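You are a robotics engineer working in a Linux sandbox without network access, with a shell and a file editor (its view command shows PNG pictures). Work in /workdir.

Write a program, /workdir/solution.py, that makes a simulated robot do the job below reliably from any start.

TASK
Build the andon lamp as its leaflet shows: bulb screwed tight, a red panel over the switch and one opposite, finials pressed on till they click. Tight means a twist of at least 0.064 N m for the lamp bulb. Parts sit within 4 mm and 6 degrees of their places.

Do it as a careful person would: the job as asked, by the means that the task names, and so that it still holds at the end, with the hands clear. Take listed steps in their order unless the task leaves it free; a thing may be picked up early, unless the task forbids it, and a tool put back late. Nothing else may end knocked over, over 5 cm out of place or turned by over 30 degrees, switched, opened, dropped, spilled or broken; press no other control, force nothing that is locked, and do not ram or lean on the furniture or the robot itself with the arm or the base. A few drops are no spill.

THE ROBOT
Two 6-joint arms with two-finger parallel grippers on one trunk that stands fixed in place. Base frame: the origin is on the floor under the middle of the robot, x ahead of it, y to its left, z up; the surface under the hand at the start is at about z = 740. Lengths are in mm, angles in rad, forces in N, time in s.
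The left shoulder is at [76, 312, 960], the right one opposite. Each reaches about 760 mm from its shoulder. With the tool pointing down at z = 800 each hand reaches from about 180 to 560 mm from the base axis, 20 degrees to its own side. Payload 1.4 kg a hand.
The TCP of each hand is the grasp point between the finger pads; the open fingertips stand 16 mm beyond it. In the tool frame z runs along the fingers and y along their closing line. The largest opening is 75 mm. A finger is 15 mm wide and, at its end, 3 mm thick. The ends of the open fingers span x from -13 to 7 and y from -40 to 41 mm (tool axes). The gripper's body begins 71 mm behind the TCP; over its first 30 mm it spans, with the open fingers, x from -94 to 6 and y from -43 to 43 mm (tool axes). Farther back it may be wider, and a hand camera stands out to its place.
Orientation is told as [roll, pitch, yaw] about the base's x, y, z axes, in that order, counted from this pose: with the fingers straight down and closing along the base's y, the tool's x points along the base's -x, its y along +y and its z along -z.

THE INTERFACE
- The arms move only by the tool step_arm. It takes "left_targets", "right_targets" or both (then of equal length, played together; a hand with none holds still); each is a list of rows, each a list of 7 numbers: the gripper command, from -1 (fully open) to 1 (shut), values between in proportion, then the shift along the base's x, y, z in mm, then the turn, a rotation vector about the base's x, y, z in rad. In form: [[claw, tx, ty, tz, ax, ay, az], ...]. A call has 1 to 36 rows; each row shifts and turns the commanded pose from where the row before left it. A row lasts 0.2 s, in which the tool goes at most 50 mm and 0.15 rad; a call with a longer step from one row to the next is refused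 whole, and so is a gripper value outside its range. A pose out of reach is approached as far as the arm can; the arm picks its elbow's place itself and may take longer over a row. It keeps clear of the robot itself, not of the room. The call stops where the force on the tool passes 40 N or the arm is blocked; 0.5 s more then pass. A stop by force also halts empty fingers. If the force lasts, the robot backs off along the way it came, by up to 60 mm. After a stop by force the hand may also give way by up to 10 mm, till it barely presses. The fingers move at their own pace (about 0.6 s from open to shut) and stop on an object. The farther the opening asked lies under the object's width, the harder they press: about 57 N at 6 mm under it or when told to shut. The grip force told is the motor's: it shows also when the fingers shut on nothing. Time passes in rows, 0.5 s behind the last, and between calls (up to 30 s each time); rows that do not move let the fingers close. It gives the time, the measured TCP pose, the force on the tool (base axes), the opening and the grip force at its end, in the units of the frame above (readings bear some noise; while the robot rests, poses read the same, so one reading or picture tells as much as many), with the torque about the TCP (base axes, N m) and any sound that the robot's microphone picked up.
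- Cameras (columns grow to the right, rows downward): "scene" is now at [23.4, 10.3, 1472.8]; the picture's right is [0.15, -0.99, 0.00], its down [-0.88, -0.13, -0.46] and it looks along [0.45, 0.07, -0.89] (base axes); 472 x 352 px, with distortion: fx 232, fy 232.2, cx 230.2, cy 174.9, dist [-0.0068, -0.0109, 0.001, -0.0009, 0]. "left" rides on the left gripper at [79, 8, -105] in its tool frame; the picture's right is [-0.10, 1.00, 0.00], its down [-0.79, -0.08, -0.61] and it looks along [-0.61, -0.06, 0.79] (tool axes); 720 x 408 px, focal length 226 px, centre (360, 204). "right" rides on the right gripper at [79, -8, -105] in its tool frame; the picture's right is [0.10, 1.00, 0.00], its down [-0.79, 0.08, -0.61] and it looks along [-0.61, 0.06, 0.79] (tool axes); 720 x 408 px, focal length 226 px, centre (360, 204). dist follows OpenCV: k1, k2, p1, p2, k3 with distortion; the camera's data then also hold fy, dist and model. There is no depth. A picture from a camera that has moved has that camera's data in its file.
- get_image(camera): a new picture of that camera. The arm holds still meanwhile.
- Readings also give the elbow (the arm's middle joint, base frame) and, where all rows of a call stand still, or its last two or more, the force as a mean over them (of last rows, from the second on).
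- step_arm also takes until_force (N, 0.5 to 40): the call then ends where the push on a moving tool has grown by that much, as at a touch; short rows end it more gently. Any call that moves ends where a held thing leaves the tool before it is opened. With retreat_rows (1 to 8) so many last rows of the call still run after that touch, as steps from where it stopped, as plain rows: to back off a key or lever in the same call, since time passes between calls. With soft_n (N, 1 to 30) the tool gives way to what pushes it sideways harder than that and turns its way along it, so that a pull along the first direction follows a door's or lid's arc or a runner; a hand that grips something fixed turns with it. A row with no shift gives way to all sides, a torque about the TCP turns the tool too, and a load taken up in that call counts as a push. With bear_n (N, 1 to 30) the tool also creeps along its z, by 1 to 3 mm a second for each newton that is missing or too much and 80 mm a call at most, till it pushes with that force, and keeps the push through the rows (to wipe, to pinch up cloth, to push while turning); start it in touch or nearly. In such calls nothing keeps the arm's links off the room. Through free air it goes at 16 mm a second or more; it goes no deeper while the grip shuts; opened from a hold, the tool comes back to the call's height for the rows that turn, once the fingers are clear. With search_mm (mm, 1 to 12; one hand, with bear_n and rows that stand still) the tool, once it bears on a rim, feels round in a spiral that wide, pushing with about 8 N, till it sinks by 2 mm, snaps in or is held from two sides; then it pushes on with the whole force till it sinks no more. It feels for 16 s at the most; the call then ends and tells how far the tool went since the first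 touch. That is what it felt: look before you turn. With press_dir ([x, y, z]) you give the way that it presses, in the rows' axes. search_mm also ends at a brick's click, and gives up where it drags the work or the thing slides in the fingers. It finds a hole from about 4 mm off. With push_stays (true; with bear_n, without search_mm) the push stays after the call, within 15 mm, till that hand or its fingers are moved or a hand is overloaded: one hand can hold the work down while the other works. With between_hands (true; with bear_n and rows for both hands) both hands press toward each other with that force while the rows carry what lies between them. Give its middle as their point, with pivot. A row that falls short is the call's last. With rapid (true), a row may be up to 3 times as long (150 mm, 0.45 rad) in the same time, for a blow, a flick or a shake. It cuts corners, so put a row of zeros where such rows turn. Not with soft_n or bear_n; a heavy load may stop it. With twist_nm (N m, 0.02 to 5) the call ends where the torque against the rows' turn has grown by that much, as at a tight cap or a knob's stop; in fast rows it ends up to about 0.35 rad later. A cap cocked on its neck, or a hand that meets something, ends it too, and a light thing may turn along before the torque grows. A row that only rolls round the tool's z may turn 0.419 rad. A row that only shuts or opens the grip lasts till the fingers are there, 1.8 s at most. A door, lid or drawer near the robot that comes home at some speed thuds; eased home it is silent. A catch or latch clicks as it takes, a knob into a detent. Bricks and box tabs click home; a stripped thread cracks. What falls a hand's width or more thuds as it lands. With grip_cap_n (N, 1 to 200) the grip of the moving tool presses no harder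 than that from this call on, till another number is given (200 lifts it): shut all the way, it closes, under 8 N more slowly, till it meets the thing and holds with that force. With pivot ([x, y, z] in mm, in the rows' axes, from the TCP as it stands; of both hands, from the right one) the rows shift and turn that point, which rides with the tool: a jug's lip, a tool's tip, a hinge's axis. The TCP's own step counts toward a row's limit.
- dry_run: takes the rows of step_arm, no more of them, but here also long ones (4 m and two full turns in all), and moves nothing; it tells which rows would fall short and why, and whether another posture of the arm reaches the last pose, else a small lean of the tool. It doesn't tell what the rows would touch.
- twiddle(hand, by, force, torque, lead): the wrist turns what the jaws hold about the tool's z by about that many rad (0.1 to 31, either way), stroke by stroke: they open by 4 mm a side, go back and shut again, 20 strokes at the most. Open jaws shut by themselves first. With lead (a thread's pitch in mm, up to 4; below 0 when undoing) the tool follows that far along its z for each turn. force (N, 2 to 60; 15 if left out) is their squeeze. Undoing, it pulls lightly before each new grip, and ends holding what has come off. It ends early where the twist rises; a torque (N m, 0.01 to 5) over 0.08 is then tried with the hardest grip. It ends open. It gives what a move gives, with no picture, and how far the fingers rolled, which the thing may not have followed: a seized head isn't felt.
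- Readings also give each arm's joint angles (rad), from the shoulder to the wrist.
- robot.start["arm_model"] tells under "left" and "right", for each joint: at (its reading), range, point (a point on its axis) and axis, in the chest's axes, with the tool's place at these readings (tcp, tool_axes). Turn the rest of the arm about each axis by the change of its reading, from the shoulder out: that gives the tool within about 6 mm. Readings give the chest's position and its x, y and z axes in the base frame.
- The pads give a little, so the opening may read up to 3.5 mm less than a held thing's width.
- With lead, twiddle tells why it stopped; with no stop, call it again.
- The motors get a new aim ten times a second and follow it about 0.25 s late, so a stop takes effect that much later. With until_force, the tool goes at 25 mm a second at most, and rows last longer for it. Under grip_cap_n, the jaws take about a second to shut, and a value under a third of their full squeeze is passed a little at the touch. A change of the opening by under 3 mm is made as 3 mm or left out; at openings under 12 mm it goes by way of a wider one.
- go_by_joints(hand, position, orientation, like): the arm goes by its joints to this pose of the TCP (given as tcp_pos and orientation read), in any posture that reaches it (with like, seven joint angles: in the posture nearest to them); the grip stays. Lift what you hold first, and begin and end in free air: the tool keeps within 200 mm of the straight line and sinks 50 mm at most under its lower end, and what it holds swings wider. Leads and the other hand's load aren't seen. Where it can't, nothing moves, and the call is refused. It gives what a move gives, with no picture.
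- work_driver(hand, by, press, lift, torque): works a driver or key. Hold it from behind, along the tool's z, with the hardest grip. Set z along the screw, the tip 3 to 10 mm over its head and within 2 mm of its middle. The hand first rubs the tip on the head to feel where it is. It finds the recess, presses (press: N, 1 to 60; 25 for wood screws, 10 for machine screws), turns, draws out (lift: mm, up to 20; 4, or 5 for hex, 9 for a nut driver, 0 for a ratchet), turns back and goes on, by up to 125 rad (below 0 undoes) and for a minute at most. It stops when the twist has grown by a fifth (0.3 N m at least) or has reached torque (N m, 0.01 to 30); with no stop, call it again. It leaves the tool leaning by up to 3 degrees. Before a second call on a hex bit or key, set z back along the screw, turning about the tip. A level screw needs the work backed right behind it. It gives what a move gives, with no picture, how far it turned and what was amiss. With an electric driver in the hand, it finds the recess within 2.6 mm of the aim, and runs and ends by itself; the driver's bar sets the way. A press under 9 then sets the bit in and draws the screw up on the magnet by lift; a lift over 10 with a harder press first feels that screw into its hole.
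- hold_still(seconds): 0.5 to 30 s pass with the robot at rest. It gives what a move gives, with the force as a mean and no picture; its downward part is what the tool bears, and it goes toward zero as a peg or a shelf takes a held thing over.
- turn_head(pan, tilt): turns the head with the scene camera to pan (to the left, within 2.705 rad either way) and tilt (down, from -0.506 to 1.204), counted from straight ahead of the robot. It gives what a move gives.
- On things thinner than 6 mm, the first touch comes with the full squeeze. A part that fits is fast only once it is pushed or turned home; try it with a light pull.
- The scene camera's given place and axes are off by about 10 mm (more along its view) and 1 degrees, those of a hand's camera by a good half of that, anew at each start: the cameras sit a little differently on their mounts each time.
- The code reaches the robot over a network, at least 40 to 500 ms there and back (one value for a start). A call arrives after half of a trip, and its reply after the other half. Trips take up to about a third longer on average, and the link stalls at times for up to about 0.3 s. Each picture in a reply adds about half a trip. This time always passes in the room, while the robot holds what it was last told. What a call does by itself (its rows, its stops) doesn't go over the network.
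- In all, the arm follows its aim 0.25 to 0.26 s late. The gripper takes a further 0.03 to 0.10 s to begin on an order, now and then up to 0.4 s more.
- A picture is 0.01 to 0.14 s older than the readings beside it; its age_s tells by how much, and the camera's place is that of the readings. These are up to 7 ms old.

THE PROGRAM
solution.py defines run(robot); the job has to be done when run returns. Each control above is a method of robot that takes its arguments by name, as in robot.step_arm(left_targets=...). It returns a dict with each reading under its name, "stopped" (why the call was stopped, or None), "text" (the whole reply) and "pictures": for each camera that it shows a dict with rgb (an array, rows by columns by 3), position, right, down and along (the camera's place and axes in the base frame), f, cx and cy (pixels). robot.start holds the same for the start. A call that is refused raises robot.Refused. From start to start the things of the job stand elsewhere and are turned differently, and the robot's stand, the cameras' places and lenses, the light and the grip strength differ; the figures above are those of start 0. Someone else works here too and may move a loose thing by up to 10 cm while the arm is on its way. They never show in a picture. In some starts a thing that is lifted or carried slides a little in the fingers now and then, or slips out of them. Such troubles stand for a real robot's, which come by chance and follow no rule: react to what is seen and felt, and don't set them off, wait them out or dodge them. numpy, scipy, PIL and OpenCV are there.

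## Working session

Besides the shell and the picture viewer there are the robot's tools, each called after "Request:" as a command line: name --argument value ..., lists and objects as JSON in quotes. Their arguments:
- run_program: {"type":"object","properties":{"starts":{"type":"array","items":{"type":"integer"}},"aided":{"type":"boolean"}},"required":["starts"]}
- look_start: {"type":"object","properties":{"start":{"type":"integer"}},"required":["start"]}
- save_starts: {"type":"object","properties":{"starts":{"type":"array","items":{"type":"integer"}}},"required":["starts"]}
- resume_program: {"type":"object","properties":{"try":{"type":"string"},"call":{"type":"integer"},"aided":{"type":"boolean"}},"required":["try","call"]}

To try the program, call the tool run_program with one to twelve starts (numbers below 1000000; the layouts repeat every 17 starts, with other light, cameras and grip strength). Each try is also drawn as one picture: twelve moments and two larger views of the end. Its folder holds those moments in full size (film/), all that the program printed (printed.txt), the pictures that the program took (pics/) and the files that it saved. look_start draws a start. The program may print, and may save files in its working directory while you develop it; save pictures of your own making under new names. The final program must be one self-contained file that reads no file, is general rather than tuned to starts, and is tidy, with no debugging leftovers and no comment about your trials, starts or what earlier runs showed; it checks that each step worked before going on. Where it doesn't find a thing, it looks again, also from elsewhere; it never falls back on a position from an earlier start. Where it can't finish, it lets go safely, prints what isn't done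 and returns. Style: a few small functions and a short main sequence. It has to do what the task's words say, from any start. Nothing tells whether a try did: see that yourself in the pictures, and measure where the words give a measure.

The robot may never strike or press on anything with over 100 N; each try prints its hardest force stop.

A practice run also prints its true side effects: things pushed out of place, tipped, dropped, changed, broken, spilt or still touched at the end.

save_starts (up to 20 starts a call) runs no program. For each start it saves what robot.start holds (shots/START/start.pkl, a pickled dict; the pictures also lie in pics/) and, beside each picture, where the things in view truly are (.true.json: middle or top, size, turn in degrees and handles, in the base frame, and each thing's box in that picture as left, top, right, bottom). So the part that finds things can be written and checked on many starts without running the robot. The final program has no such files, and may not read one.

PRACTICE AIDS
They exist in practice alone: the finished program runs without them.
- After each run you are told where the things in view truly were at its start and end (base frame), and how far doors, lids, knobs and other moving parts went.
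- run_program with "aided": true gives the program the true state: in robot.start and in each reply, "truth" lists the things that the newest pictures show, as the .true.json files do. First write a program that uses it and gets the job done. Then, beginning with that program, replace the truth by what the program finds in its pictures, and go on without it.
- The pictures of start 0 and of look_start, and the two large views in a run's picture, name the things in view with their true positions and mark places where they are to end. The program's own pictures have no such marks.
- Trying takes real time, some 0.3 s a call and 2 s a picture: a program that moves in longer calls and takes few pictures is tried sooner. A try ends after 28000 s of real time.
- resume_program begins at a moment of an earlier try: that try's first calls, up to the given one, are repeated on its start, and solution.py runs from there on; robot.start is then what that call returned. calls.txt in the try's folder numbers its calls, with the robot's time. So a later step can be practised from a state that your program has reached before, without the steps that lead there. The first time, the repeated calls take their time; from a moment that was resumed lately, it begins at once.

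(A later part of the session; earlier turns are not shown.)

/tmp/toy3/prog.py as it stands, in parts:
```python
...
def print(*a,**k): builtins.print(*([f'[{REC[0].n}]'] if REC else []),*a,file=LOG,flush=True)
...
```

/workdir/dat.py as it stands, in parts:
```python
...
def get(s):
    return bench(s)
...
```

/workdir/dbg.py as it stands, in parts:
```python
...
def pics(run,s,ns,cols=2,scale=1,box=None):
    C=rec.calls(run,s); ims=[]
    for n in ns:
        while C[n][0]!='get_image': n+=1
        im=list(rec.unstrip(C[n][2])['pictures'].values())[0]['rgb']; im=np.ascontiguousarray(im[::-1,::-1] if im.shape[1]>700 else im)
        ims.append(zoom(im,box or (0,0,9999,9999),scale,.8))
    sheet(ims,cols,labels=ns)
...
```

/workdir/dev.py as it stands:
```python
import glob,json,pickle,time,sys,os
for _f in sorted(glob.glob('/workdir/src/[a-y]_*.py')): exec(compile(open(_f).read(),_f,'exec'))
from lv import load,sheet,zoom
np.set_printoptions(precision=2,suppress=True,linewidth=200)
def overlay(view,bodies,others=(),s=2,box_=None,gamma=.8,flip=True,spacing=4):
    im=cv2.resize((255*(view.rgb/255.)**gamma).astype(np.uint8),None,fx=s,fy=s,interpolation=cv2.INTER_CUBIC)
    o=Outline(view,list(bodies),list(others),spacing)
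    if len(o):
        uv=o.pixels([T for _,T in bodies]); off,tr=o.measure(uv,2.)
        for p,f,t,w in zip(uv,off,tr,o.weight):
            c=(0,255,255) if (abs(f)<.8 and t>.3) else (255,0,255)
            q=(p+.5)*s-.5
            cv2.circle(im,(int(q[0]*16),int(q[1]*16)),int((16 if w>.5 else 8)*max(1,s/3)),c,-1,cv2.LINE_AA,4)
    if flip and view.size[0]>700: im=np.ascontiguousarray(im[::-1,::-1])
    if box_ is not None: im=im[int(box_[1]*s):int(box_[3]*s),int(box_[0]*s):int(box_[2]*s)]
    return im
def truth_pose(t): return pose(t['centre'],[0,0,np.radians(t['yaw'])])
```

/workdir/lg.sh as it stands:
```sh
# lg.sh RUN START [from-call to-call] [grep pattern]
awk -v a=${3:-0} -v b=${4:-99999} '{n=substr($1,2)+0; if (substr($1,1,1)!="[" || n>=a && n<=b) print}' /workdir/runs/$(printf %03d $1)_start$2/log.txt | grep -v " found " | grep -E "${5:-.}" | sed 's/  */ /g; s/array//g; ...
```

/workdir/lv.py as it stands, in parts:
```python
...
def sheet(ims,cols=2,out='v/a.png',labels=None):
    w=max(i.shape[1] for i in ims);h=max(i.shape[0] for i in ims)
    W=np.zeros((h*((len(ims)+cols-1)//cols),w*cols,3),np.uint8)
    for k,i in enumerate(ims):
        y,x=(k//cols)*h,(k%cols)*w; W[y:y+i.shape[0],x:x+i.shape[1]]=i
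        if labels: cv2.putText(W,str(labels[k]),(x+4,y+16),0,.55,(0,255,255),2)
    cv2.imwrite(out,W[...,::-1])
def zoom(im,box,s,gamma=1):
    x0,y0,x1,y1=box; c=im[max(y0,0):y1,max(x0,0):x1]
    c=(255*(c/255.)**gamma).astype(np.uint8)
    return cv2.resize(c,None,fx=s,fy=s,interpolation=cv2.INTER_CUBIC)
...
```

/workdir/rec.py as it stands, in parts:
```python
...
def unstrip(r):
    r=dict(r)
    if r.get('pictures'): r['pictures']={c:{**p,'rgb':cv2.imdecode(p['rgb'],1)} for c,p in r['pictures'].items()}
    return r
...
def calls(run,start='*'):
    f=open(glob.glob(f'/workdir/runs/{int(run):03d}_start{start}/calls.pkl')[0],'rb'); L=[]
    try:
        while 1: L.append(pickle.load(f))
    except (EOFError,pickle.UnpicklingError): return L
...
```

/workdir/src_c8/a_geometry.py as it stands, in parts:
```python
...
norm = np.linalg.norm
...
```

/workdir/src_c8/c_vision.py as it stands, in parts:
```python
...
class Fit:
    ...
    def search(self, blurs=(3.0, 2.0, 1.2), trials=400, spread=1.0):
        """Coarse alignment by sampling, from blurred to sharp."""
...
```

```bash
cd /workdir && cat dbg.py; grep -n "== post" runs/023_start7[367]/log.txt; W=250 ./lg.sh 23 76 | awk '/== post/{p=1} p' | head -36; echo; W=250 ./lg.sh 23 77 | awk '/== post \[-55 -55/{p=1} p' | head -22
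```

```text
from dat import *
def rd(run,s): return glob.glob(f'/workdir/runs/{int(run):03d}_start{s}')[0]
def states(run,s): return sorted(int(f.split('state')[1][:-4]) for f in glob.glob(rd(run,s)+'/state*.pkl'))
def restore(run,s,n,C): return rec.restore(rd(run,s)+f'/state{n}.pkl',globals(),types.SimpleNamespace(start=rec.unstrip(C[0][2])))
def view_at(b,C,u):
    for a in b.arms: a.read([c[2] for c in C[:u] if 'left_tcp_pos' in c[2]][-1])
    cam=C[u][1]['camera']; return b.arms[cam=='right'],View(rec.unstrip(C[u][2])['pictures'][cam])
def survey_views(run,s):
    C=rec.calls(run,s); n=states(run,s)[0]; b,_=restore(run,s,n,C); b.found=b.loose(); b.things=[t for t in b.things if t not in b.found]; V=[]
    for u in range(6,n+1):
        if C[u][0]=='get_image' and C[u][1]['camera']!='scene':
            a,v=view_at(b,C,u); b.look(a,view=v); v.n=u
            if v.placed: V.append(study(b,v))
    return b,V
def pics(run,s,ns,cols=2,scale=1,box=None):
    C=rec.calls(run,s); ims=[]
    for n in ns:
        while C[n][0]!='get_image': n+=1
        im=list(rec.unstrip(C[n][2])['pictures'].values())[0]['rgb']; im=np.ascontiguousarray(im[::-1,::-1] if im.shape[1]>700 else im)
        ims.append(zoom(im,box or (0,0,9999,9999),scale,.8))
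    sheet(ims,cols,labels=ns)
def crop(v,p,r,s=200):
    c=apply(inv(v.pose),np.array(p,float)); uv=v.project(c); r=r*v.f/max(c[2],1)
    return cv2.warpAffine(v.rgb,np.array([[-2*r/s,0,uv[0]+r],[0,-2*r/s,uv[1]+r]]),(s,s),flags=cv2.INTER_CUBIC|cv2.WARP_INVERSE_MAP) if c[2]>20 and v.holds(uv) else None
runs/023_start73/log.txt:179:[550] == post [55. 55.] call 550 t=2087 cpu=838
runs/023_start73/log.txt:196:[573] == post [ 55. -55.] call 573 t=2151 cpu=845
runs/023_start73/log.txt:249:[633] == post [-55.  55.] call 633 t=2321 cpu=863
runs/023_start73/log.txt:262:[652] == post [-55. -55.] call 652 t=2377 cpu=870
runs/023_start76/log.txt:138:[302] == post [55. 55.] call 302 t=1461 cpu=320
runs/023_start77/log.txt:109:[254] == post [55. 55.] call 254 t=1320 cpu=249
runs/023_start77/log.txt:120:[272] == post [ 55. -55.] call 272 t=1384 cpu=258
runs/023_start77/log.txt:131:[289] == post [-55.  55.] call 289 t=1448 cpu=263
runs/023_start77/log.txt:144:[307] == post [-55. -55.] call 307 t=1512 cpu=268
[302] == post [55 55] call 302 t=1461 cpu=320
[302] move post left 2.9 [75 -170 88] to [19.8 55.1 103.7] None [40 40] 18.0
[304] seen 0.73 0.8 505 [-0 0.2 0 -0.8 0.3 -3.7]
[306] at grasp [-0 -0.5 -1.3 -2.5 -2.8 0.7] [-0.9 0.9 -0.1] (([0 , -0.2, -0]), -90.0, 0)
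[307] shut 18.2 18.5 54.9 [-0.1 -0.3 -1.2 -1 -0.8 2.1] [-2.8 1.5 -0.4]
[310] grasp 0.53 0.68 565 [0.2 -0 -0.2 0.8 2.5 -0.1] [0.4 -0.1 1.2 0.8 90.2 11.2]
[310] over 0.66 (np.float64(0.49), 558) [0.8 -1.9 2.2 -7.9 -98 5.2] lamp [-35.9 0.5 -15.3] seat [0 0] [] (([-2.2, 0.4, -6.1]), -91.0, 1)
[312] grasp 0.66 0.67 510 [-0 -0 0 0.6 -1.5 0.8] [-0.1 0.1 -3.2 6.5 -67 0.2]
[312] over 0.66 (np.float64(0.4), 488) [0.4 -0.2 0.4 -5.9 -0.1 4.2] lamp [-35.8 0.4 -15.5] seat [0 0] [] (([-1.6, 0.2, -5.9]), -91.0, 7)
[313] near [1 0.2 0.6 -1.2 -6 1.3] [-1 -1 -0]
[314] in [3.9 -0.4 4.8 -1.6 -20.9 0.9] [-0.2 -1 4.9] [7 4 3]
[316] setback: the post does not go in
[316] move post left 4.3 [12.4 -0.1 19.7] to [20 54.6 103.7] None [180 45] 18.0
[318] grasp 0.66 0.7 512 [-0.2 0 0.2 -0.1 -6.5 1.5] [1.6 -0.2 7 8.5 -43.8 5]
[318] over 0.66 (np.float64(0.43), 489) [0.3 -0.9 1.2 -1.6 0.8 -3.3] lamp [-35.2 0.1 -16.5] seat [0 0] [] (([-1.4, 0.9, -6.1]), -90.0, 6)
[319] near [0.1 -0.6 1.3 -3.5 -2.7 -1.7] [1 1 0]
[320] in [2.9 -1.1 5 -6.8 -19.7 0.8] [-3.6 1.7 4.3] [5 0 -1]
[322] setback: the post does not go in
[322] move post left 7.3 [12.2 -0.1 19.9] to [20.7 54.2 103.7] None [180 45] 18.0
[324] grasp 0.64 0.7 520 [-0.3 -0 -0.3 0.3 -3.4 0.9] [0.2 0.1 -1.7 4.6 -13.2 3.8]
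[324] over 0.68 (np.float64(0.49), 496) [1.5 0.6 0.2 -1.1 -4.6 2.7] lamp [-35 -0 -15.4] seat [0 0] [] (([-1.4, 0.5, -7.1]), -91.0, 5)
[326] near [0.9 -0.4 1.2 0.1 -3.4 -2.8] [-1 -1 -0]
[327] in [4 1.2 5.3 5.9 -25.3 6.1] [0.3 -0.3 6.3] [6 10 4]
[329] setback: the post does not go in
[329] move post left 10.3 [12 -0.1 19.4] to [20.8 54.1 103.7] None [180 45] 18.0
[331] grasp 0.66 0.68 514 [-0.2 0 -0.1 -0.2 -3.4 1.2] [-0.4 0.2 -4.9 0.4 3 3]
[331] over 0.67 (np.float64(0.47), 506) [2.8 -0.7 3 -1.5 -11.3 0.7] lamp [-34.9 0 -15.7] seat [0 0] [] (([-2.1, 0.1, -6.3]), -90.0, 5)
[333] near [0.7 -0.6 1.3 -0.7 -3.4 -0.3] [1 1 0]
[334] in [3 -0 5.2 -6 -18.6 1.2] [-1.8 0 4.4] [5 7 -4]
[336] setback: the post does not go in
[336] move post left 13.3 [12.2 -0.1 19.6] to [20.9 54.2 103.7] None [180 45] 18.0
[338] grasp 0.64 0.67 521 [0.4 0 -0.1 -0.4 4.7 0.8] [0.7 0 -1.7 2.7 69.1 8.8]
[338] over 0.66 (np.float64(0.46), 502) [2.7 -2 2.5 -1.7 -17 -4.7] lamp [-34.8 0.1 -16.2] seat [0 0] [] (([-2.4, -0.2, -5.8]), -90.0, 4)
[339] near [0.8 -0.7 1.2 1.9 -6.5 0.7] [1 1 0]
[340] in [3.5 -0.6 5.1 -5.8 -15.8 -0.4] [0.2 -0.5 6] [1 23 -1]
[342] setback: the post does not go in

[307] == post [-55 -55] call 307 t=1512 cpu=268
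[307] move post right 2.2 [75 -350 88] to [-91.4 -55 103.7] None [20 20] 18.0
[309] seen 0.72 0.71 374 [-0.2 0 -0 0.6 0.1 2]
[310] at grasp [-1.7 -0.5 -0.5 -2.9 5.3 2.4] [-2.5 -0.3 -0.6] (([0.2, -0 , 0]), -90.0, 0)
[312] shut 18.2 18.5 57.7 [0.9 -0.2 -0.9 -0.8 -3.9 -5.5] [2.1 -0.3 0.8]
[315] grasp 0.55 0.59 631 [0.5 -0.1 -0.1 -2.6 7.2 -1.1] [1.2 -0 -0.5 -5.4 21.6 -7.2]
[315] over 0.68 (np.float64(0.67), 2020) [0.6 2 -0.9 2.1 -10.1 -1.8] lamp [-38.7 2.5 47] seat [0 0] [] (([0.7, 0.1, -7.2]), -87.0, 1)
[317] near [0.4 -1.2 2.2 3.8 -4.8 -2.7] [1 -1 -0]
[318] in [-2.9 2.9 6.6 15.2 -1.1 8.7] [0.8 1.5 8.9] [-11 19 5]
[320] setback: the post does not go in
[320] move post right 3.8 [14.7 -0.1 40.3] to [-91 -55 103.7] None [180 20] 18.0
[322] grasp 0.58 0.55 617 [0.5 -0.1 -0.3 -2.4 9 -1.3] [0.8 -0.2 0.2 -2.3 -64.3 6.4]
[322] over 0.71 (np.float64(0.7), 2054) [0.2 -1.1 3.9 3.5 -6.9 2.6] lamp [-38.9 2.1 51.2] seat [0 0] [] (([1.2, 0.6, -7.4]), -87.0, 1)
[323] near [0.5 0.1 2.4 0.7 -3.1 2.3] [-1 0.9 0]
[324] in [3 -1.9 6.6 -4.7 -20.7 0.1] [0.2 2 7.4] [-17 8 0]
[326] setback: the post does not go in
[326] move post right 6.8 [14.7 -0.1 40.2] to [-91 -55.6 103.7] None [180 21] 18.0
[328] grasp 0.54 0.53 611 [0.4 -0.1 -0.2 -1.7 7.6 -1.2] [0.1 -0.1 3.2 -4.7 -119.7 2.7]
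[328] over 0.7 (np.float64(0.7), 2040) [0.2 0.9 4.1 6 -4.6 -0.3] lamp [-39.2 2.5 52.3] seat [0 0] [] (([1.4, 0.2, -7.2]), -87.0, 1)
[329] near [0.2 -0.8 2 3.6 -1.7 1.4] [-1.1 0.9 0]
[330] in [2.1 -2.2 6.5 -3.6 -19.5 -4.8] [-2.6 -3.1 3.8] [-10 0 -4]
[332] setback: the post does not go in
```

```bash
cd /workdir && cat > t54.py <<'E'
import re,sys,glob,numpy as np
for f in sorted(glob.glob(f'runs/{int(sys.argv[1]):03d}_start*/log.txt')):
    kind='';last=None;o=''
    for l in open(f):
        m=re.search(r'move (.*?) (left|right)',l)
        if m: kind=m[1]
        if ' shut ' in l: last=None
        m=re.search(r'\[(\d+)\]\s+over .*\(array\(\[(.*?)\]\), (.*?), (.*?)\)',l)
        if m:
            v=np.array([float(x) for x in m[2].split(',')])
            if np.linalg.norm(v)>float(sys.argv[2]) and np.linalg.norm(v)<40 and (last is None or np.linalg.norm(v-last)>2.5): o+=f' [{m[1]}]{kind}:{v[0]:.1f},{v[1]:.1f},{v[2]:.1f} t{m[4]}'; last=v
    print(f.split('/')[1][9:],o)
E
python t54.py 23 2.6; W=250 ./lg.sh 23 68 | awk '/== red/{p=1} p' | head -24;  W=250 ./lg.sh 23 79 | awk '/== cream/{p=1} p' | head -24
```

```text
68  [304]red panel:0.1,-4.8,-2.4 t1 [435]red panel:0.2,-5.7,0.6 t3
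69 
70  [236]bulb:3.0,-0.0,-5.2 t1
71 
72  [401]cream panel:2.0,-0.0,-2.0 t0
73  [427]bulb:4.4,0.3,-1.1 t0
74 
75  [509]lipped rail:0.3,-1.5,2.6 t1
76  [206]bulb:5.8,1.3,-1.3 t2 [310]post:-2.2,0.4,-6.1 t1 [377]post:-0.8,0.3,-9.5 t9 [384]post:-0.8,0.2,-7.0 t6 [416]post:-7.0,1.7,-4.2 t1
77  [315]post:0.7,0.1,-7.2 t1 [412]post:-1.7,0.6,-6.6 t1
78 
79  [360]cream panel:4.3,-0.4,-8.1 t0 [437]cream panel:1.6,-0.4,-9.0 t7 [482]cream panel:-4.7,0.4,-6.3 t11
[293] == red panel [55 0] call 293 t=1061 cpu=283
[293] move red panel left 4.5 [-17 170 62] to [53.7 0.4 97.8] None [50 50] 4.0
[296] seen 0.72 0.72 252 [0.1 0.6 -0 -0.4 -29.5 3.2]
[298] at grasp [0 0.3 0.7 -1.5 0.4 0.9] [2.9 0.9 0] (([-0.1, -0.6, 0]), -90.0, 2)
[299] shut 3.2 4.0 56.8 [-0.1 0.5 0.5 -1.5 1 2.1] [0.7 0 -0.3]
[302] grasp 0.42 0.22 121 [0.1 0.3 -0.2 5.8 -5.7 3.6] [-0.2 0.1 -2.2 12.9 190.7 5.3]
[302] over 0.65 (np.float64(0.71), 368) [13.3 -1.2 -2.6 5 7.5 5.2] lamp [-1.1 -0.3 11.7] seat [0.1 -0] [0.0, 0.65] (([0.3, -0.6, 1.1]), -89.0, 1)
[304] grasp 0.4 0.68 111 [0.4 0.2 0.1 6.9 -6.8 3.3] [0.3 0.1 -5.3 12.2 -65.9 7.6]
[304] over 0.63 (np.float64(0.67), 372) [1.3 -3.5 -2.1 57.2 -4.7 14.3] lamp [-1 -0.3 11.9] seat [0.2 -0] [0.0, 0.63] (([0.1, -4.8, -2.4]), -89.0, 1)
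[306] grasp 0.71 0.68 180 [0 0 -0.2 -0.6 -0.8 1.4] [0.1 0 -1.8 -0.5 15.7 2.8]
[306] over 0.65 (np.float64(0.67), 414) [0.7 -0.7 5.6 -2.3 -12 -2.9] lamp [-1 -0.3 11.9] seat [0.2 -0.1] [0.0, 0.6] (([0.5, -5 , -3.7]), -88.0, 4)
[307] near [-0.2 -0.5 0.9 0.2 -3.8 4.2] [-0 1 0]
[308] in [0.3 2.3 -14.1 0.5 5.5 -3.8] [5 -2.2 2.4] [7 8 1]
[309] down [-1.4 1.7 42.7 2.7 5 -4.1] 0.5 [0.5 -0.7 -0.8] [2 -3 -2] 
[310] down [-1 2.4 31 -6.4 2.8 -2.8] 0.5 [-5.9 2.2 -2] [-4 -2 -3] 
[311] down [-1.3 2.5 14.7 2.6 4.3 -4.4] 2.5 [-4.4 0.5 -1.4] [-16 -1 -4] 
[312] down [-1.8 1.4 4.9 -8.4 2.7 -5.8] 2.5 [-2.8 1.1 1.6] [-11 3 -2] 
[313] down [-1.3 1.8 4.1 -11.5 5.9 -2.4] 4.5 [2.4 0.6 7.3] [-3 12 -4] 
[315] setback: the red panel does not go in
[315] move red panel left 5.6 [51.3 0.2 25.1] to [54.2 0.3 97.8] None [180 46] 3.0
[317] grasp 0.69 0.54 177 [0.2 0 0 0.4 -2.4 -0.5] [-0.1 0 -3 -4.5 131.7 10.9]
[317] over 0.61 (np.float64(0.67), 427) [12.3 0.6 -4 5 4.7 -3.3] lamp [-0.5 0.8 14.1] seat [-0.1 0] [0.0, 0.59] (([-0.1, -5 , -3.3]), -89.0, 3)
[319] grasp 0.69 0.4 183 [0.2 0 -0 -0.1 -2.7 0.7] [0 0.1 -0.1 5.2 -0.6 11.9]
[319] over 0.65 (np.float64(0.67), 390) [1 1.1 3.4 3 -4.9 1.5] lamp [-0.3 0.8 11.7] seat [-0.2 -0.2] [0.0, 0.55] (([0.5, -5.2, -2.9]), -89.0, 4)
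[349] == cream panel [0 55] call 349 t=1170 cpu=315
[349] move cream panel left 1.5 [-87 170 62] to [-0.3 55.1 97.8] None [20 20] 4.0
[352] seen 0.62 0.63 261 [-0.3 0.4 -0 -0.1 -17.2 -4.1]
[354] at grasp [0.9 -0.6 0.2 1.3 -3.3 -4.5] [-0.4 0.3 -0.2] (([0.3, -0.4, 0]), -90.0, 1)
[355] shut 3.6 4.0 60.1 [0.9 -0.6 0.2 1.5 -3.2 -2.6] [0.6 -0.3 0.6]
[358] grasp 0.61 0.46 213 [0.2 -0 -0 2.6 -2.2 -3.2] [0.2 0 -2.7 3.8 185.8 1.4]
[358] over 0.64 (np.float64(0.61), 1399) [1.7 14.7 4.1 0.1 -9 -0.8] lamp [-0.5 0.1 -2] seat [0 0.1] [0.71, 0.0] (([1 , -0.5, -0.2]), 0.0, 1)
[360] grasp 0.55 0.75 279 [0.3 0 -0.1 6.4 -1.5 -0.3] [0.5 -0.1 -8.3 5.8 -33.7 3.4]
[360] over 0.63 (np.float64(0.58), 1236) [1.8 -0.4 -9.8 0.6 37.6 4.4] lamp [-0.5 0.2 -1.6] seat [-0 -0.1] [0.79, 0.0] (([4.3, -0.4, -8.1]), -1.0, 0)
[362] grasp 0.77 0.44 292 [0.2 -0 -0.2 0.2 1.6 0.2] [-0.4 -0 -2.7 -0.9 408 2.4]
[362] over 0.64 (np.float64(0.59), 1361) [0.5 -0.4 0.2 0.3 -2.8 -1.3] lamp [-0.5 0.1 -1.3] seat [-0.1 -0.3] [0.8, 0.0] (([4.1, -0.3, -8.1]), 0.0, 2)
[363] near [0.4 0.9 -0 -1.1 0.9 1.5] [-1 0 0]
[364] in [-2 -0.8 -14.1 3 4.8 -0.5] [2.8 -1.3 1.8] [4 6 10]
[365] down [-1.3 -0.4 44.5 3.3 0.9 3.4] 0.5 [1.7 -0.9 0.1] [0 1 1] 
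[366] down [-1.5 -1 29.6 1 -2 -1.5] 0.5 [1.5 -1.4 -1.4] [4 1 -3] 
[367] down [-1.2 -0.1 16 1 -1 0.6] 0.5 [1 -0.9 0.3] [3 -3 3] 
[368] down [-1.5 -0.2 8.3 0.9 -8 0.3] 0.5 [-0.5 0.5 3.4] [5 -1 2] 
[369] down [-2 -0 7.7 -4.1 -8.8 -1.6] 2.5 [-3.7 0.5 5.1] [7 -15 9] 
[371] setback: the cream panel does not go in
[371] move cream panel left 4.2 [19.5 -0.1 49.2] to [-0.5 54.8 97.8] None [180 18] 3.0
[373] grasp 0.72 0.5 248 [0.2 0 -0.1 -0.4 1.2 -0.8] [-0.3 0 -1.4 -2 401.8 0.7]
[373] over 0.64 (np.float64(0.64), 1408) [0.4 15.1 0.7 -2 0.3 4.4] lamp [-0.5 0.1 0.1] seat [0.1 -0.1] [0.71, 0.0] (([3.8, -0.9, -8.6]), 0.0, 2)
[375] grasp 0.71 0.52 226 [0.1 0 -0.1 -0.5 1 -1.1] [-0.3 0.1 -0.7 -1.3 358.5 -0.4]
[375] over 0.65 (np.float64(0.61), 1342) [-0.8 2.3 -0.1 4.8 2.2 19.4] lamp [-0.5 0.2 0.1] seat [0.2 0.9] [0.71, 0.0] (([4.4, -0.7, -8.4]), 0.0, 2)
```

```bash
cd /workdir && cat > t55.py <<'E'
from dbg import *
ims=[]
for s,n in ((76,310),(77,315),(68,304),(79,360)):
    C=rec.calls(23,s); im=list(rec.unstrip(C[n][2])['pictures'].values())[0]['rgb']; ims.append(zoom(np.ascontiguousarray(im[::-1,::-1]),(130,0,590,408),1.5,.8))
sheet(ims,2)
E
python t55.py; cat lv.py dat.py
```

```text
import pickle,sys,numpy as np,cv2
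def load(run):
    import glob
    return pickle.load(open(glob.glob(f'runs/{int(run):03d}_*/log.pkl')[0],'rb'))
def up(p): return np.ascontiguousarray(p['rgb'][::-1,::-1] if p['cam']!='scene' else p['rgb'])
def sheet(ims,cols=2,out='v/a.png',labels=None):
    w=max(i.shape[1] for i in ims);h=max(i.shape[0] for i in ims)
    W=np.zeros((h*((len(ims)+cols-1)//cols),w*cols,3),np.uint8)
    for k,i in enumerate(ims):
        y,x=(k//cols)*h,(k%cols)*w; W[y:y+i.shape[0],x:x+i.shape[1]]=i
        if labels: cv2.putText(W,str(labels[k]),(x+4,y+16),0,.55,(0,255,255),2)
    cv2.imwrite(out,W[...,::-1])
def zoom(im,box,s,gamma=1):
    x0,y0,x1,y1=box; c=im[max(y0,0):y1,max(x0,0):x1]
    c=(255*(c/255.)**gamma).astype(np.uint8)
    return cv2.resize(c,None,fx=s,fy=s,interpolation=cv2.INTER_CUBIC)
if __name__=='__main__':
    L=load(sys.argv[1]); ids=[int(a) for a in sys.argv[2].split(',')]
    sheet([up(L[i]) for i in ids],int(sys.argv[3]) if len(sys.argv)>3 else 2,labels=ids)
def grid(im,box,s,gamma=1,step=20):
    c=zoom(im,box,s,gamma).copy(); x0,y0,x1,y1=box
    for x in range(-(-x0//step)*step,x1,step):
        for y in range(-(-y0//step)*step,y1,step): cv2.drawMarker(c,(int((x-x0+.5)*s),int((y-y0+.5)*s)),(0,255,255),cv2.MARKER_CROSS,5)
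        cv2.putText(c,str(x),(int((x-x0)*s)-10,10),0,.38,(0,255,255),1)
    for y in range(-(-y0//step)*step,y1,step): cv2.putText(c,str(y),(0,int((y-y0)*s)+5),0,.38,(0,255,255),1)
    return c
from dev import *
import rec,lay,types
NAMES={'battery pack':'battery','bulb holder':'holder','lamp bulb':'bulb','brass finial':'finial','plain rail':'plain rail','lipped rail':'lipped rail','lamp post':'post','red lamp panel':'red panel','cream lamp panel':'cream panel'}
RUNS={int(d.split('start')[1]):int(d[5:8]) for d in glob.glob('runs/00[7-8]_*')}
def bench(s):
    """replays the survey data of a start: bench, head view, hand views, truth (world)"""
    C=rec.calls(RUNS[s],s); L=pickle.load(open(glob.glob(f'runs/{RUNS[s]:03d}_start{s}/log.pkl')[0],'rb'))
    b=Bench(types.SimpleNamespace(start=rec.unstrip(C[0][2]))); V=[]; truth=[]
    hv=View(rec.unstrip([c for c in C if c[1].get('camera')=='scene'][-1][2])['pictures']['scene']); b.find_board(hv); b.find_leaflet(hv); hv.others=[]; hv.tag='head'
    for l in L['log']:
        a=b.arms[l['arm']=='right']; a.mount=l['mount']; a.q=l['q']; a.width=l['width']; b.other(a).q=PARKED
        v=View(rec.unstrip(C[l['n']][2])['pictures'][a.name]); T=a.tool; b.look(a,view=v); v.innov=gap(T,a.tool); v.tag=l['tag']; v.arm=a.name; V.append(v)
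    for c in C:
        for t in c[2].get('truth') or []:
            p=np.array(t['centre'])-lay.base(s); k=NAMES.get(t['name'],t['name'])
            if not any(u[0]==k and norm(u[1]-p)<8 for u in truth): truth.append((k,p,t['yaw'],t['tilt']))
    return b,hv,V,truth
def get(s):
    return bench(s)
if __name__=='__main__':
    ims={'bulb':[],'finial':[]}; I=[]
    for s in RUNS:
        b,hv,V,truth=bench(s); I+=[v.innov for v in V if v.tag=='near']
        print(s,[(t[1].tolist(),t[3]) for t in truth if t[0]=='finial'],set(t[0] for t in truth)-set(NAMES.values()))
        for v in V:
            for k,p,yaw,tilt in truth:
                c=apply(inv(v.pose),p); uv=v.project(c)
                if k in ims and c[2]>20 and v.holds(uv,25) and v.cast(v.others,uv[None])[1][0]<0:
                    r=(48 if k=='bulb' else 20)*v.f/c[2]; M=np.array([[-r/110,0,uv[0]+r],[0,-r/110,uv[1]+r]])
                    ims[k].append((c[2],cv2.warpAffine(v.rgb,M,(220,220),flags=cv2.INTER_CUBIC|cv2.WARP_INVERSE_MAP)))
    print(np.std(I,0)*[1,1,1,1e3,1e3,1e3])
    sheet([i for k in ims for _,i in sorted(ims[k],key=lambda a:a[0])[:(6 if k=='bulb' else 12)]],6)
```

View /workdir/v/a.png

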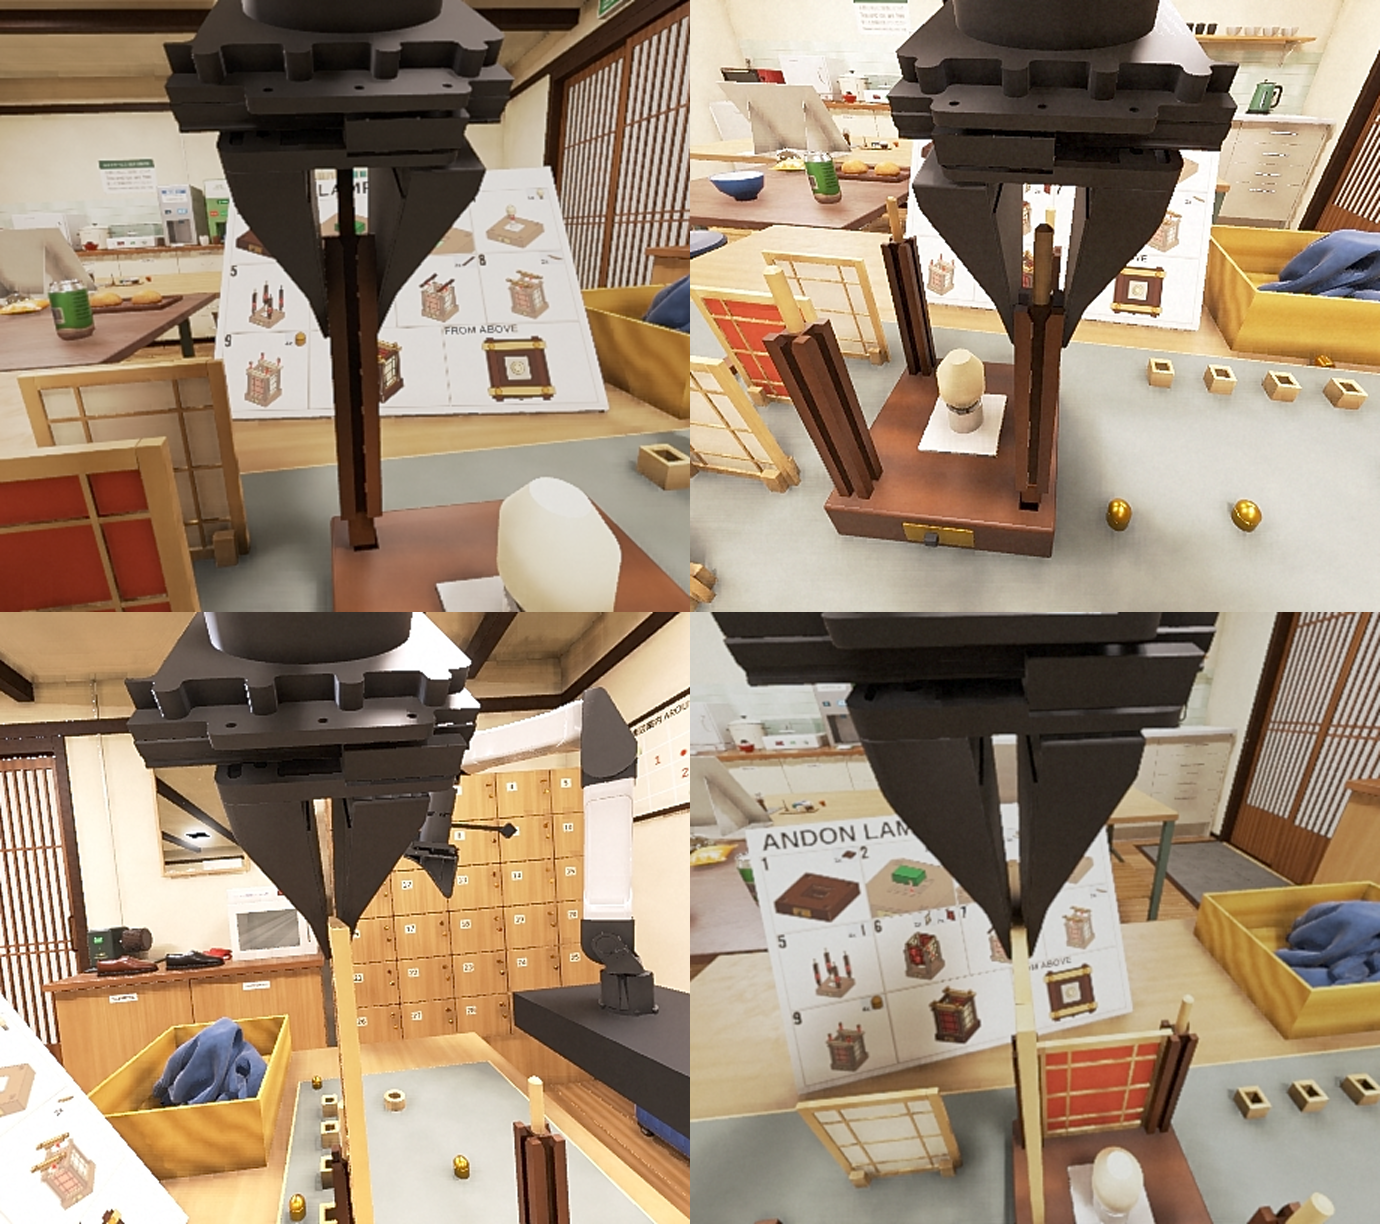

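```bash
cd /workdir && W=200 ./lg.sh 23 73 | awk '/== finial/{p=1} p' | grep -v "no free way" | grep -vE " press [0-9]" | tail -42; echo; W=200 ./lg.sh 23 74 | awk '/== make room/{p=1} /== battery/{exit} p' ; W=200 ./lg.sh 23 74 | grep -E "examined finial" | cut -c1-200 | sed 's/np.float64//g' | head -14
```

```text
[1003] move finial right 2.1 [-25.3 -277.2 8.9] to [-55.1 55.4 192.6] None [15 15] 16.0
[1005] seen 0.57 0.49 120 [0.7 -0.3 -0.2 0.9 -1.7 -0.1]
[1006] at grasp [1.3 0 1.6 -1.2 -2.4 0.2] [-0.8 -0.2 -0.1] (([-197.4, 266.4, -11.6]), -128.0, 90)
[1008] shut 14.6 15.6 55.2 [-0.1 -0.1 -1.4 0.9 -1.4 2.4] [-1.4 0.4 -0.8]
[1011] grasp 0.56 0.66 110 [-0.3 -0 0.2 -0.1 -0.5 0.1] [-0.7 0.1 0.8 -2.5 -10.9 1.4]
[1011] over 0.49 (np.float64(0.47), 1789) [-0.4 -0.7 0.1 -5.5 4.1 -3] lamp [-0.8 0.6 -10] seat [1.7 0.5] [0.34] (([-168.9, -68.4, -216]), -128.0, 90)
[1012] near [-1 0.1 0.3 1.9 1.5 -0.6] [0 0 0]
[1013] in [-0 -0.1 -9.1 4.4 -0.6 5.8] [-0.4 -0.7 1.4] [2 -1 2]
[1017] check 0.51 0.74 139 [0.4 0.1 0.3 -0.2 0 0.1] 0.78 141 [0.4 0.1 0.4 -30.8 8.4 -7.4] (([-168 , -66.8, -195.6]), -128.0, 90)
[1019] seen 0.56 0.74 132 [0.1 0.4 0.3 -2.2 1 -0.4]
[1020] at grasp [0.5 0.3 2.3 2.5 -4.3 6] [-3.7 -3.5 -2.6] (([-168 , -67.3, -195.9]), -128.0, 90)
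[1022] shut 14.6 15.6 54.3 [0.1 -0.7 -1.1 2.5 2.4 -0.1] [-1.8 -1.1 -0.5]
[1022] pressing right 1.2 15.0 [42]
[1034] == finial [-55 -55] call 1034 t=3453 cpu=1060
[1049] examined finial [-222 -12 -3] [(np.float64(0.68), 234)] (([-222., -11., -3]), 1, True, 90, np.float64(0.88), np.float64(0.54), (([0.1, 0.4, 0.1]), -128.0, 90))
[1051] examined finial [-222 -11 -3] [(np.float64(0.68), 234), (np.float64(0.65), 174)] (([-222., -12., -3]), 1, True, 90, np.float64(0.65), np.float64(0.31), (([0.1, 0.6, 0.1]), -128.0, 90))
[1051] move finial right 9.4 [-222.1 -11.6 -3.1] to [-103.5 -266.4 7.9] 1 [40 40] 16.0
[1054] seen 0.54 0.66 109 [-0.4 -0.8 0 -0.6 -0.8 -0.2]
[1054] setback: the finial has moved
[1054] move finial right 9.2 [-222.5 -12.4 -3.1] to [-121.2 -232.9 7.9] 1 [40 40] 16.0
[1056] seen 0.34 0.49 117 [0.2 -2 -1.1 1.2 1.8 -2.4]
[1056] setback: the finial has moved
[1056] move finial left 9.1 [-222.3 -14.4 -4.2] to [-133.4 306.1 7.9] 1 [5 5] 19.0
[1056] move finial right 9.1 [-222.3 -14.4 -4.2] to [22.5 -279 7.9] 1 [5 5] 19.0
[1056] move finial right 9.1 [-222.3 -14.4 -4.2] to [-133.4 -197.8 7.9] 1 [5 5] 19.0
[1056] move finial right 9.1 [-222.3 -14.4 -4.2] to [-10.1 -178.2 7.9] 1 [5 5] 19.0
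[1056] move finial right 9.1 [-222.3 -14.4 -4.2] to [-135.6 -303.5 7.9] 1 [5 5] 19.0
[1056] move finial left 9.1 [-222.3 -14.4 -4.2] to [-147.8 345.2 7.9] 1 [5 5] 19.0
[1056] move finial right 9.1 [-222.3 -14.4 -4.2] to [-115.6 -215.2 7.9] 1 [5 5] 19.0
[1056] move finial right 9.2 [-222.3 -14.4 -4.2] to [-72.7 -303.1 7.9] 1 [5 5] 19.0
[1056] move finial right 9.1 [-222.3 -14.4 -4.2] to [-3.4 -220 7.9] 1 [5 5] 19.0
[1056] move finial right 9.1 [-222.3 -14.4 -4.2] to [-34 -212.6 7.9] 1 [5 5] 19.0
[1056] move finial left 9.1 [-222.3 -14.4 -4.2] to [-109.4 264.4 7.9] 1 [5 5] 19.0
[1056] move finial right 9.1 [-222.3 -14.4 -4.2] to [7.5 -276 7.9] 1 [5 5] 19.0
[1056] move finial right 9.1 [-222.3 -14.4 -4.2] to [16.7 -165.8 7.9] 1 [5 5] 19.0
[1056] move finial right 9.1 [-222.3 -14.4 -4.2] to [-61.6 -241.2 7.9] 1 [5 5] 19.0
[1056] move finial left 9.1 [-222.3 -14.4 -4.2] to [-137.8 268.6 7.9] 1 [5 5] 19.0
[1056] move finial left 9.1 [-222.3 -14.4 -4.2] to [-92.2 332.1 7.9] 1 [5 5] 19.0
[1056] move finial left 9.1 [-222.3 -14.4 -4.2] to [-120.2 336.4 7.9] 1 [5 5] 19.0
[1056] move finial right 9.1 [-222.3 -14.4 -4.2] to [-24.7 -233.7 7.9] 1 [5 5] 19.0
[1056] Not done: press on a finial
[1062] == end t=3612 cpu=1467 18

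[77] == make room call 77 t=392 cpu=218
[77] move finial right 5.5 [140.5 -65.4 -3.1] to [-144.9 -284.5 7.9] 1 [30 30] 16.0
[80] seen 0.46 0.33 108 [0 -0.6 -0.2 -0.7 0.9 -1]
[80] setback: the finial is not where it was
[82] examined finial [141 -66 -3] [(np.float64(0.63), 175)] (([135., -68., -4]), 0, False, 39, np.float64(0.88), np.float64(0.32), (([7 , 2 , 1.1]), -71.0, 104))
[86] examined finial [135 -68 -4] [(np.float64(0.63), 171), (np.float64(0.57), 218)] (([136., -68., -5]), 0, False, 40, np.float64(0.65), np.float64(0.32), (([6.1, 1.5, 1.9]), -71.0, 104))
[55] examined finial [-78 -168 9] [((0.43), 157)] (([-78., -168., 9]), 0, True, 0, (0.84), (0.54), (([-64.5, 105.7, -0.1]), -25.0, 0))
[57] examined finial [-78 -168 9] [((0.43), 158), ((0.67), 155)] (([-78., -168., 9]), 0, True, 0, (0.89), (0.59), (([-64.6, 105.7, -0.2]), -25.0, 0))
[59] examined finial [-143 -62 9] [((0.56), 155)] (([-143., -61., 9]), 0, True, 0, (0.91), (0.58), (([0.1, -0.5, -0.1]), -25.0, 0))
[61] examined finial [-143 -61 9] [((0.56), 155), ((0.67), 162)] (([-143., -62., 9]), 0, True, 0, (0.92), (0.6), (([0.1, -0.4, -0]), -25.0, 0))
[63] examined finial [141 -65 -3] [((0.6), 198)] (([141., -65., -3]), 1, True, 90, (0.65), (0.35), (([1.3, -0.5, 0.1]), -71.0, 104))
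[65] examined finial [141 -65 -3] [((0.6), 198), ((0.67), 208)] (([141., -65., -3]), 1, True, 90, (0.76), (0.48), (([1.5, -0.6, 0.1]), -71.0, 104))
[68] examined finial [121 -294 9] [((0.71), 296)] (([116., -253., 15]), 1, False, 93, (0.34), (0.16), (([26.4, 187.1, -17.6]), -71.0, 104))
[70] examined finial [116 -253 15] [((0.71), 279), ((0.7), 273)] (([130., -260., 5]), 0, True, 0, (0.31), (0.14), (([12 , 194.4, -7.7]), -71.0, 104))
[74] examined finial [121 -294 9] [((0.7), 282)] (([105., -289., 16]), 0, False, 12, (0.6), (0.27), (([37.4, 222.6, -18.9]), -71.0, 104))
[77] examined finial [105 -289 16] [((0.7), 264), ((0.71), 270)] (([120., -295., 9]), 0, True, 0, (0.8), (0.4), (([-263.4, 232.8, -0.2]), -25.0, 0))
[82] examined finial [141 -66 -3] [((0.63), 175)] (([135., -68., -4]), 0, False, 39, (0.88), (0.32), (([7 , 2 , 1.1]), -71.0, 104))
[86] examined finial [135 -68 -4] [((0.63), 171), ((0.57), 218)] (([136., -68., -5]), 0, False, 40, (0.65), (0.32), (([6.1, 1.5, 1.9]), -71.0, 104))
[601] examined finial [136 -68 -5] [((0.62), 232)] (([136., -66., -4]), 0, False, 40, (0.63), (0.35), (([4.6, -0.4, 1.1]), -78.0, 90))
[603] examined finial [136 -66 -4] [((0.62), 232), ((0.62), 226)] (([139., -66., -3]), 1, True, 90, (0.76), (0.44), (([1.6, 0.2, 0.2]), -78.0, 90))
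```

```bash
cd /workdir && cat > t56.py <<'E'
from dbg import *
run,s,a,b=map(int,sys.argv[1:5]); C=rec.calls(run,s)
np.set_printoptions(precision=2,suppress=True)
for n in range(a,min(b+1,len(C))):
    nm,k,r=C[n]; side='left' if 'left_targets' in k or k.get('camera')=='left' else 'right'
    txt=' | '.join(l for l in r['text'].split('\n') if not l.startswith(('time','left','right','chest','head pan','truth')))[:200]
    print(n,nm,side,len(k.get(side+'_targets',[])),r.get('stopped'),*((np.array(r[side+'_tcp_pos']).round(),np.array(r[side+'_ft_force']),np.array(r[side+'_joint angles'])) if side+'_tcp_pos' in r else ()),txt if nm!='get_image' else '')
E
python t56.py 23 73 1050 1062; python -c "
from dbg import *
pics(23,73,[1054,1056],2,1)"
```

```text
1050 step_arm right 16 None [224.  -9. 816.] [ 0.1 -0.5  1.4] [1.07 0.53 0.   1.82 0.83 1.8  0.91] 
1051 get_image right 0 None 
1052 step_arm right 36 None [271. -58. 819.] [-2.  -1.   5.7] [ 0.62  0.39  0.    2.1   0.75  0.88 -2.  ] the right forearm leant on something, up to 21 N
1053 step_arm right 4 None [271. -58. 818.] [-3.3 -1.6  6.9] [ 0.62  0.39  0.    2.1   0.75  0.88 -1.99] the right forearm leant on something, up to 19 N
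1054 get_image right 0 None 
1055 step_arm right 14 None [272. -57. 811.] [-6.2 -4.1 13.3] [ 0.62  0.41  0.    2.09  0.74  0.89 -2.  ] the right forearm leant on something, up to 37 N | hardest press of base, trunk or arm so far: 37 N
1056 get_image right 0 None 
1057 step_arm left 1 None [ 252.  485. 1060.] [ 0.5 -0.4 -1.3] [-0.71 -0.04  0.    1.53  1.4   1.58 -0.29] the right forearm leant on something, up to 34 N | hardest press of base, trunk or arm so far: 37 N
1058 step_arm left 1 None [ 252.  485. 1060.] [-0.8 -0.1 -0.5] [-0.71 -0.04  0.    1.53  1.4   1.58 -0.29] the right forearm leant on something, up to 30 N | hardest press of base, trunk or arm so far: 37 N
1059 step_arm left 1 None [ 252.  485. 1060.] [-0.5 -0.2 -0.2] [-0.71 -0.04  0.    1.53  1.4   1.58 -0.29] the right forearm leant on something, up to 30 N | hardest press of base, trunk or arm so far: 37 N
1060 step_arm left 1 None [ 252.  485. 1060.] [-0.5 -0.9  0.2] [-0.71 -0.04  0.    1.53  1.4   1.58 -0.29] the right forearm leant on something, up to 29 N | hardest press of base, trunk or arm so far: 37 N
1061 step_arm left 1 None [ 252.  485. 1061.] [ 0.9 -0.2 -1.1] [-0.71 -0.04  0.    1.53  1.4   1.58 -0.29] the right forearm leant on something, up to 29 N | hardest press of base, trunk or arm so far: 37 N
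1062 step_arm left 1 None [ 252.  485. 1061.] [ 0.6 -0.2  0.3] [-0.71 -0.04  0.    1.53  1.4   1.58 -0.29] the right forearm leant on something, up to 28 N | hardest press of base, trunk or arm so far: 37 N
```

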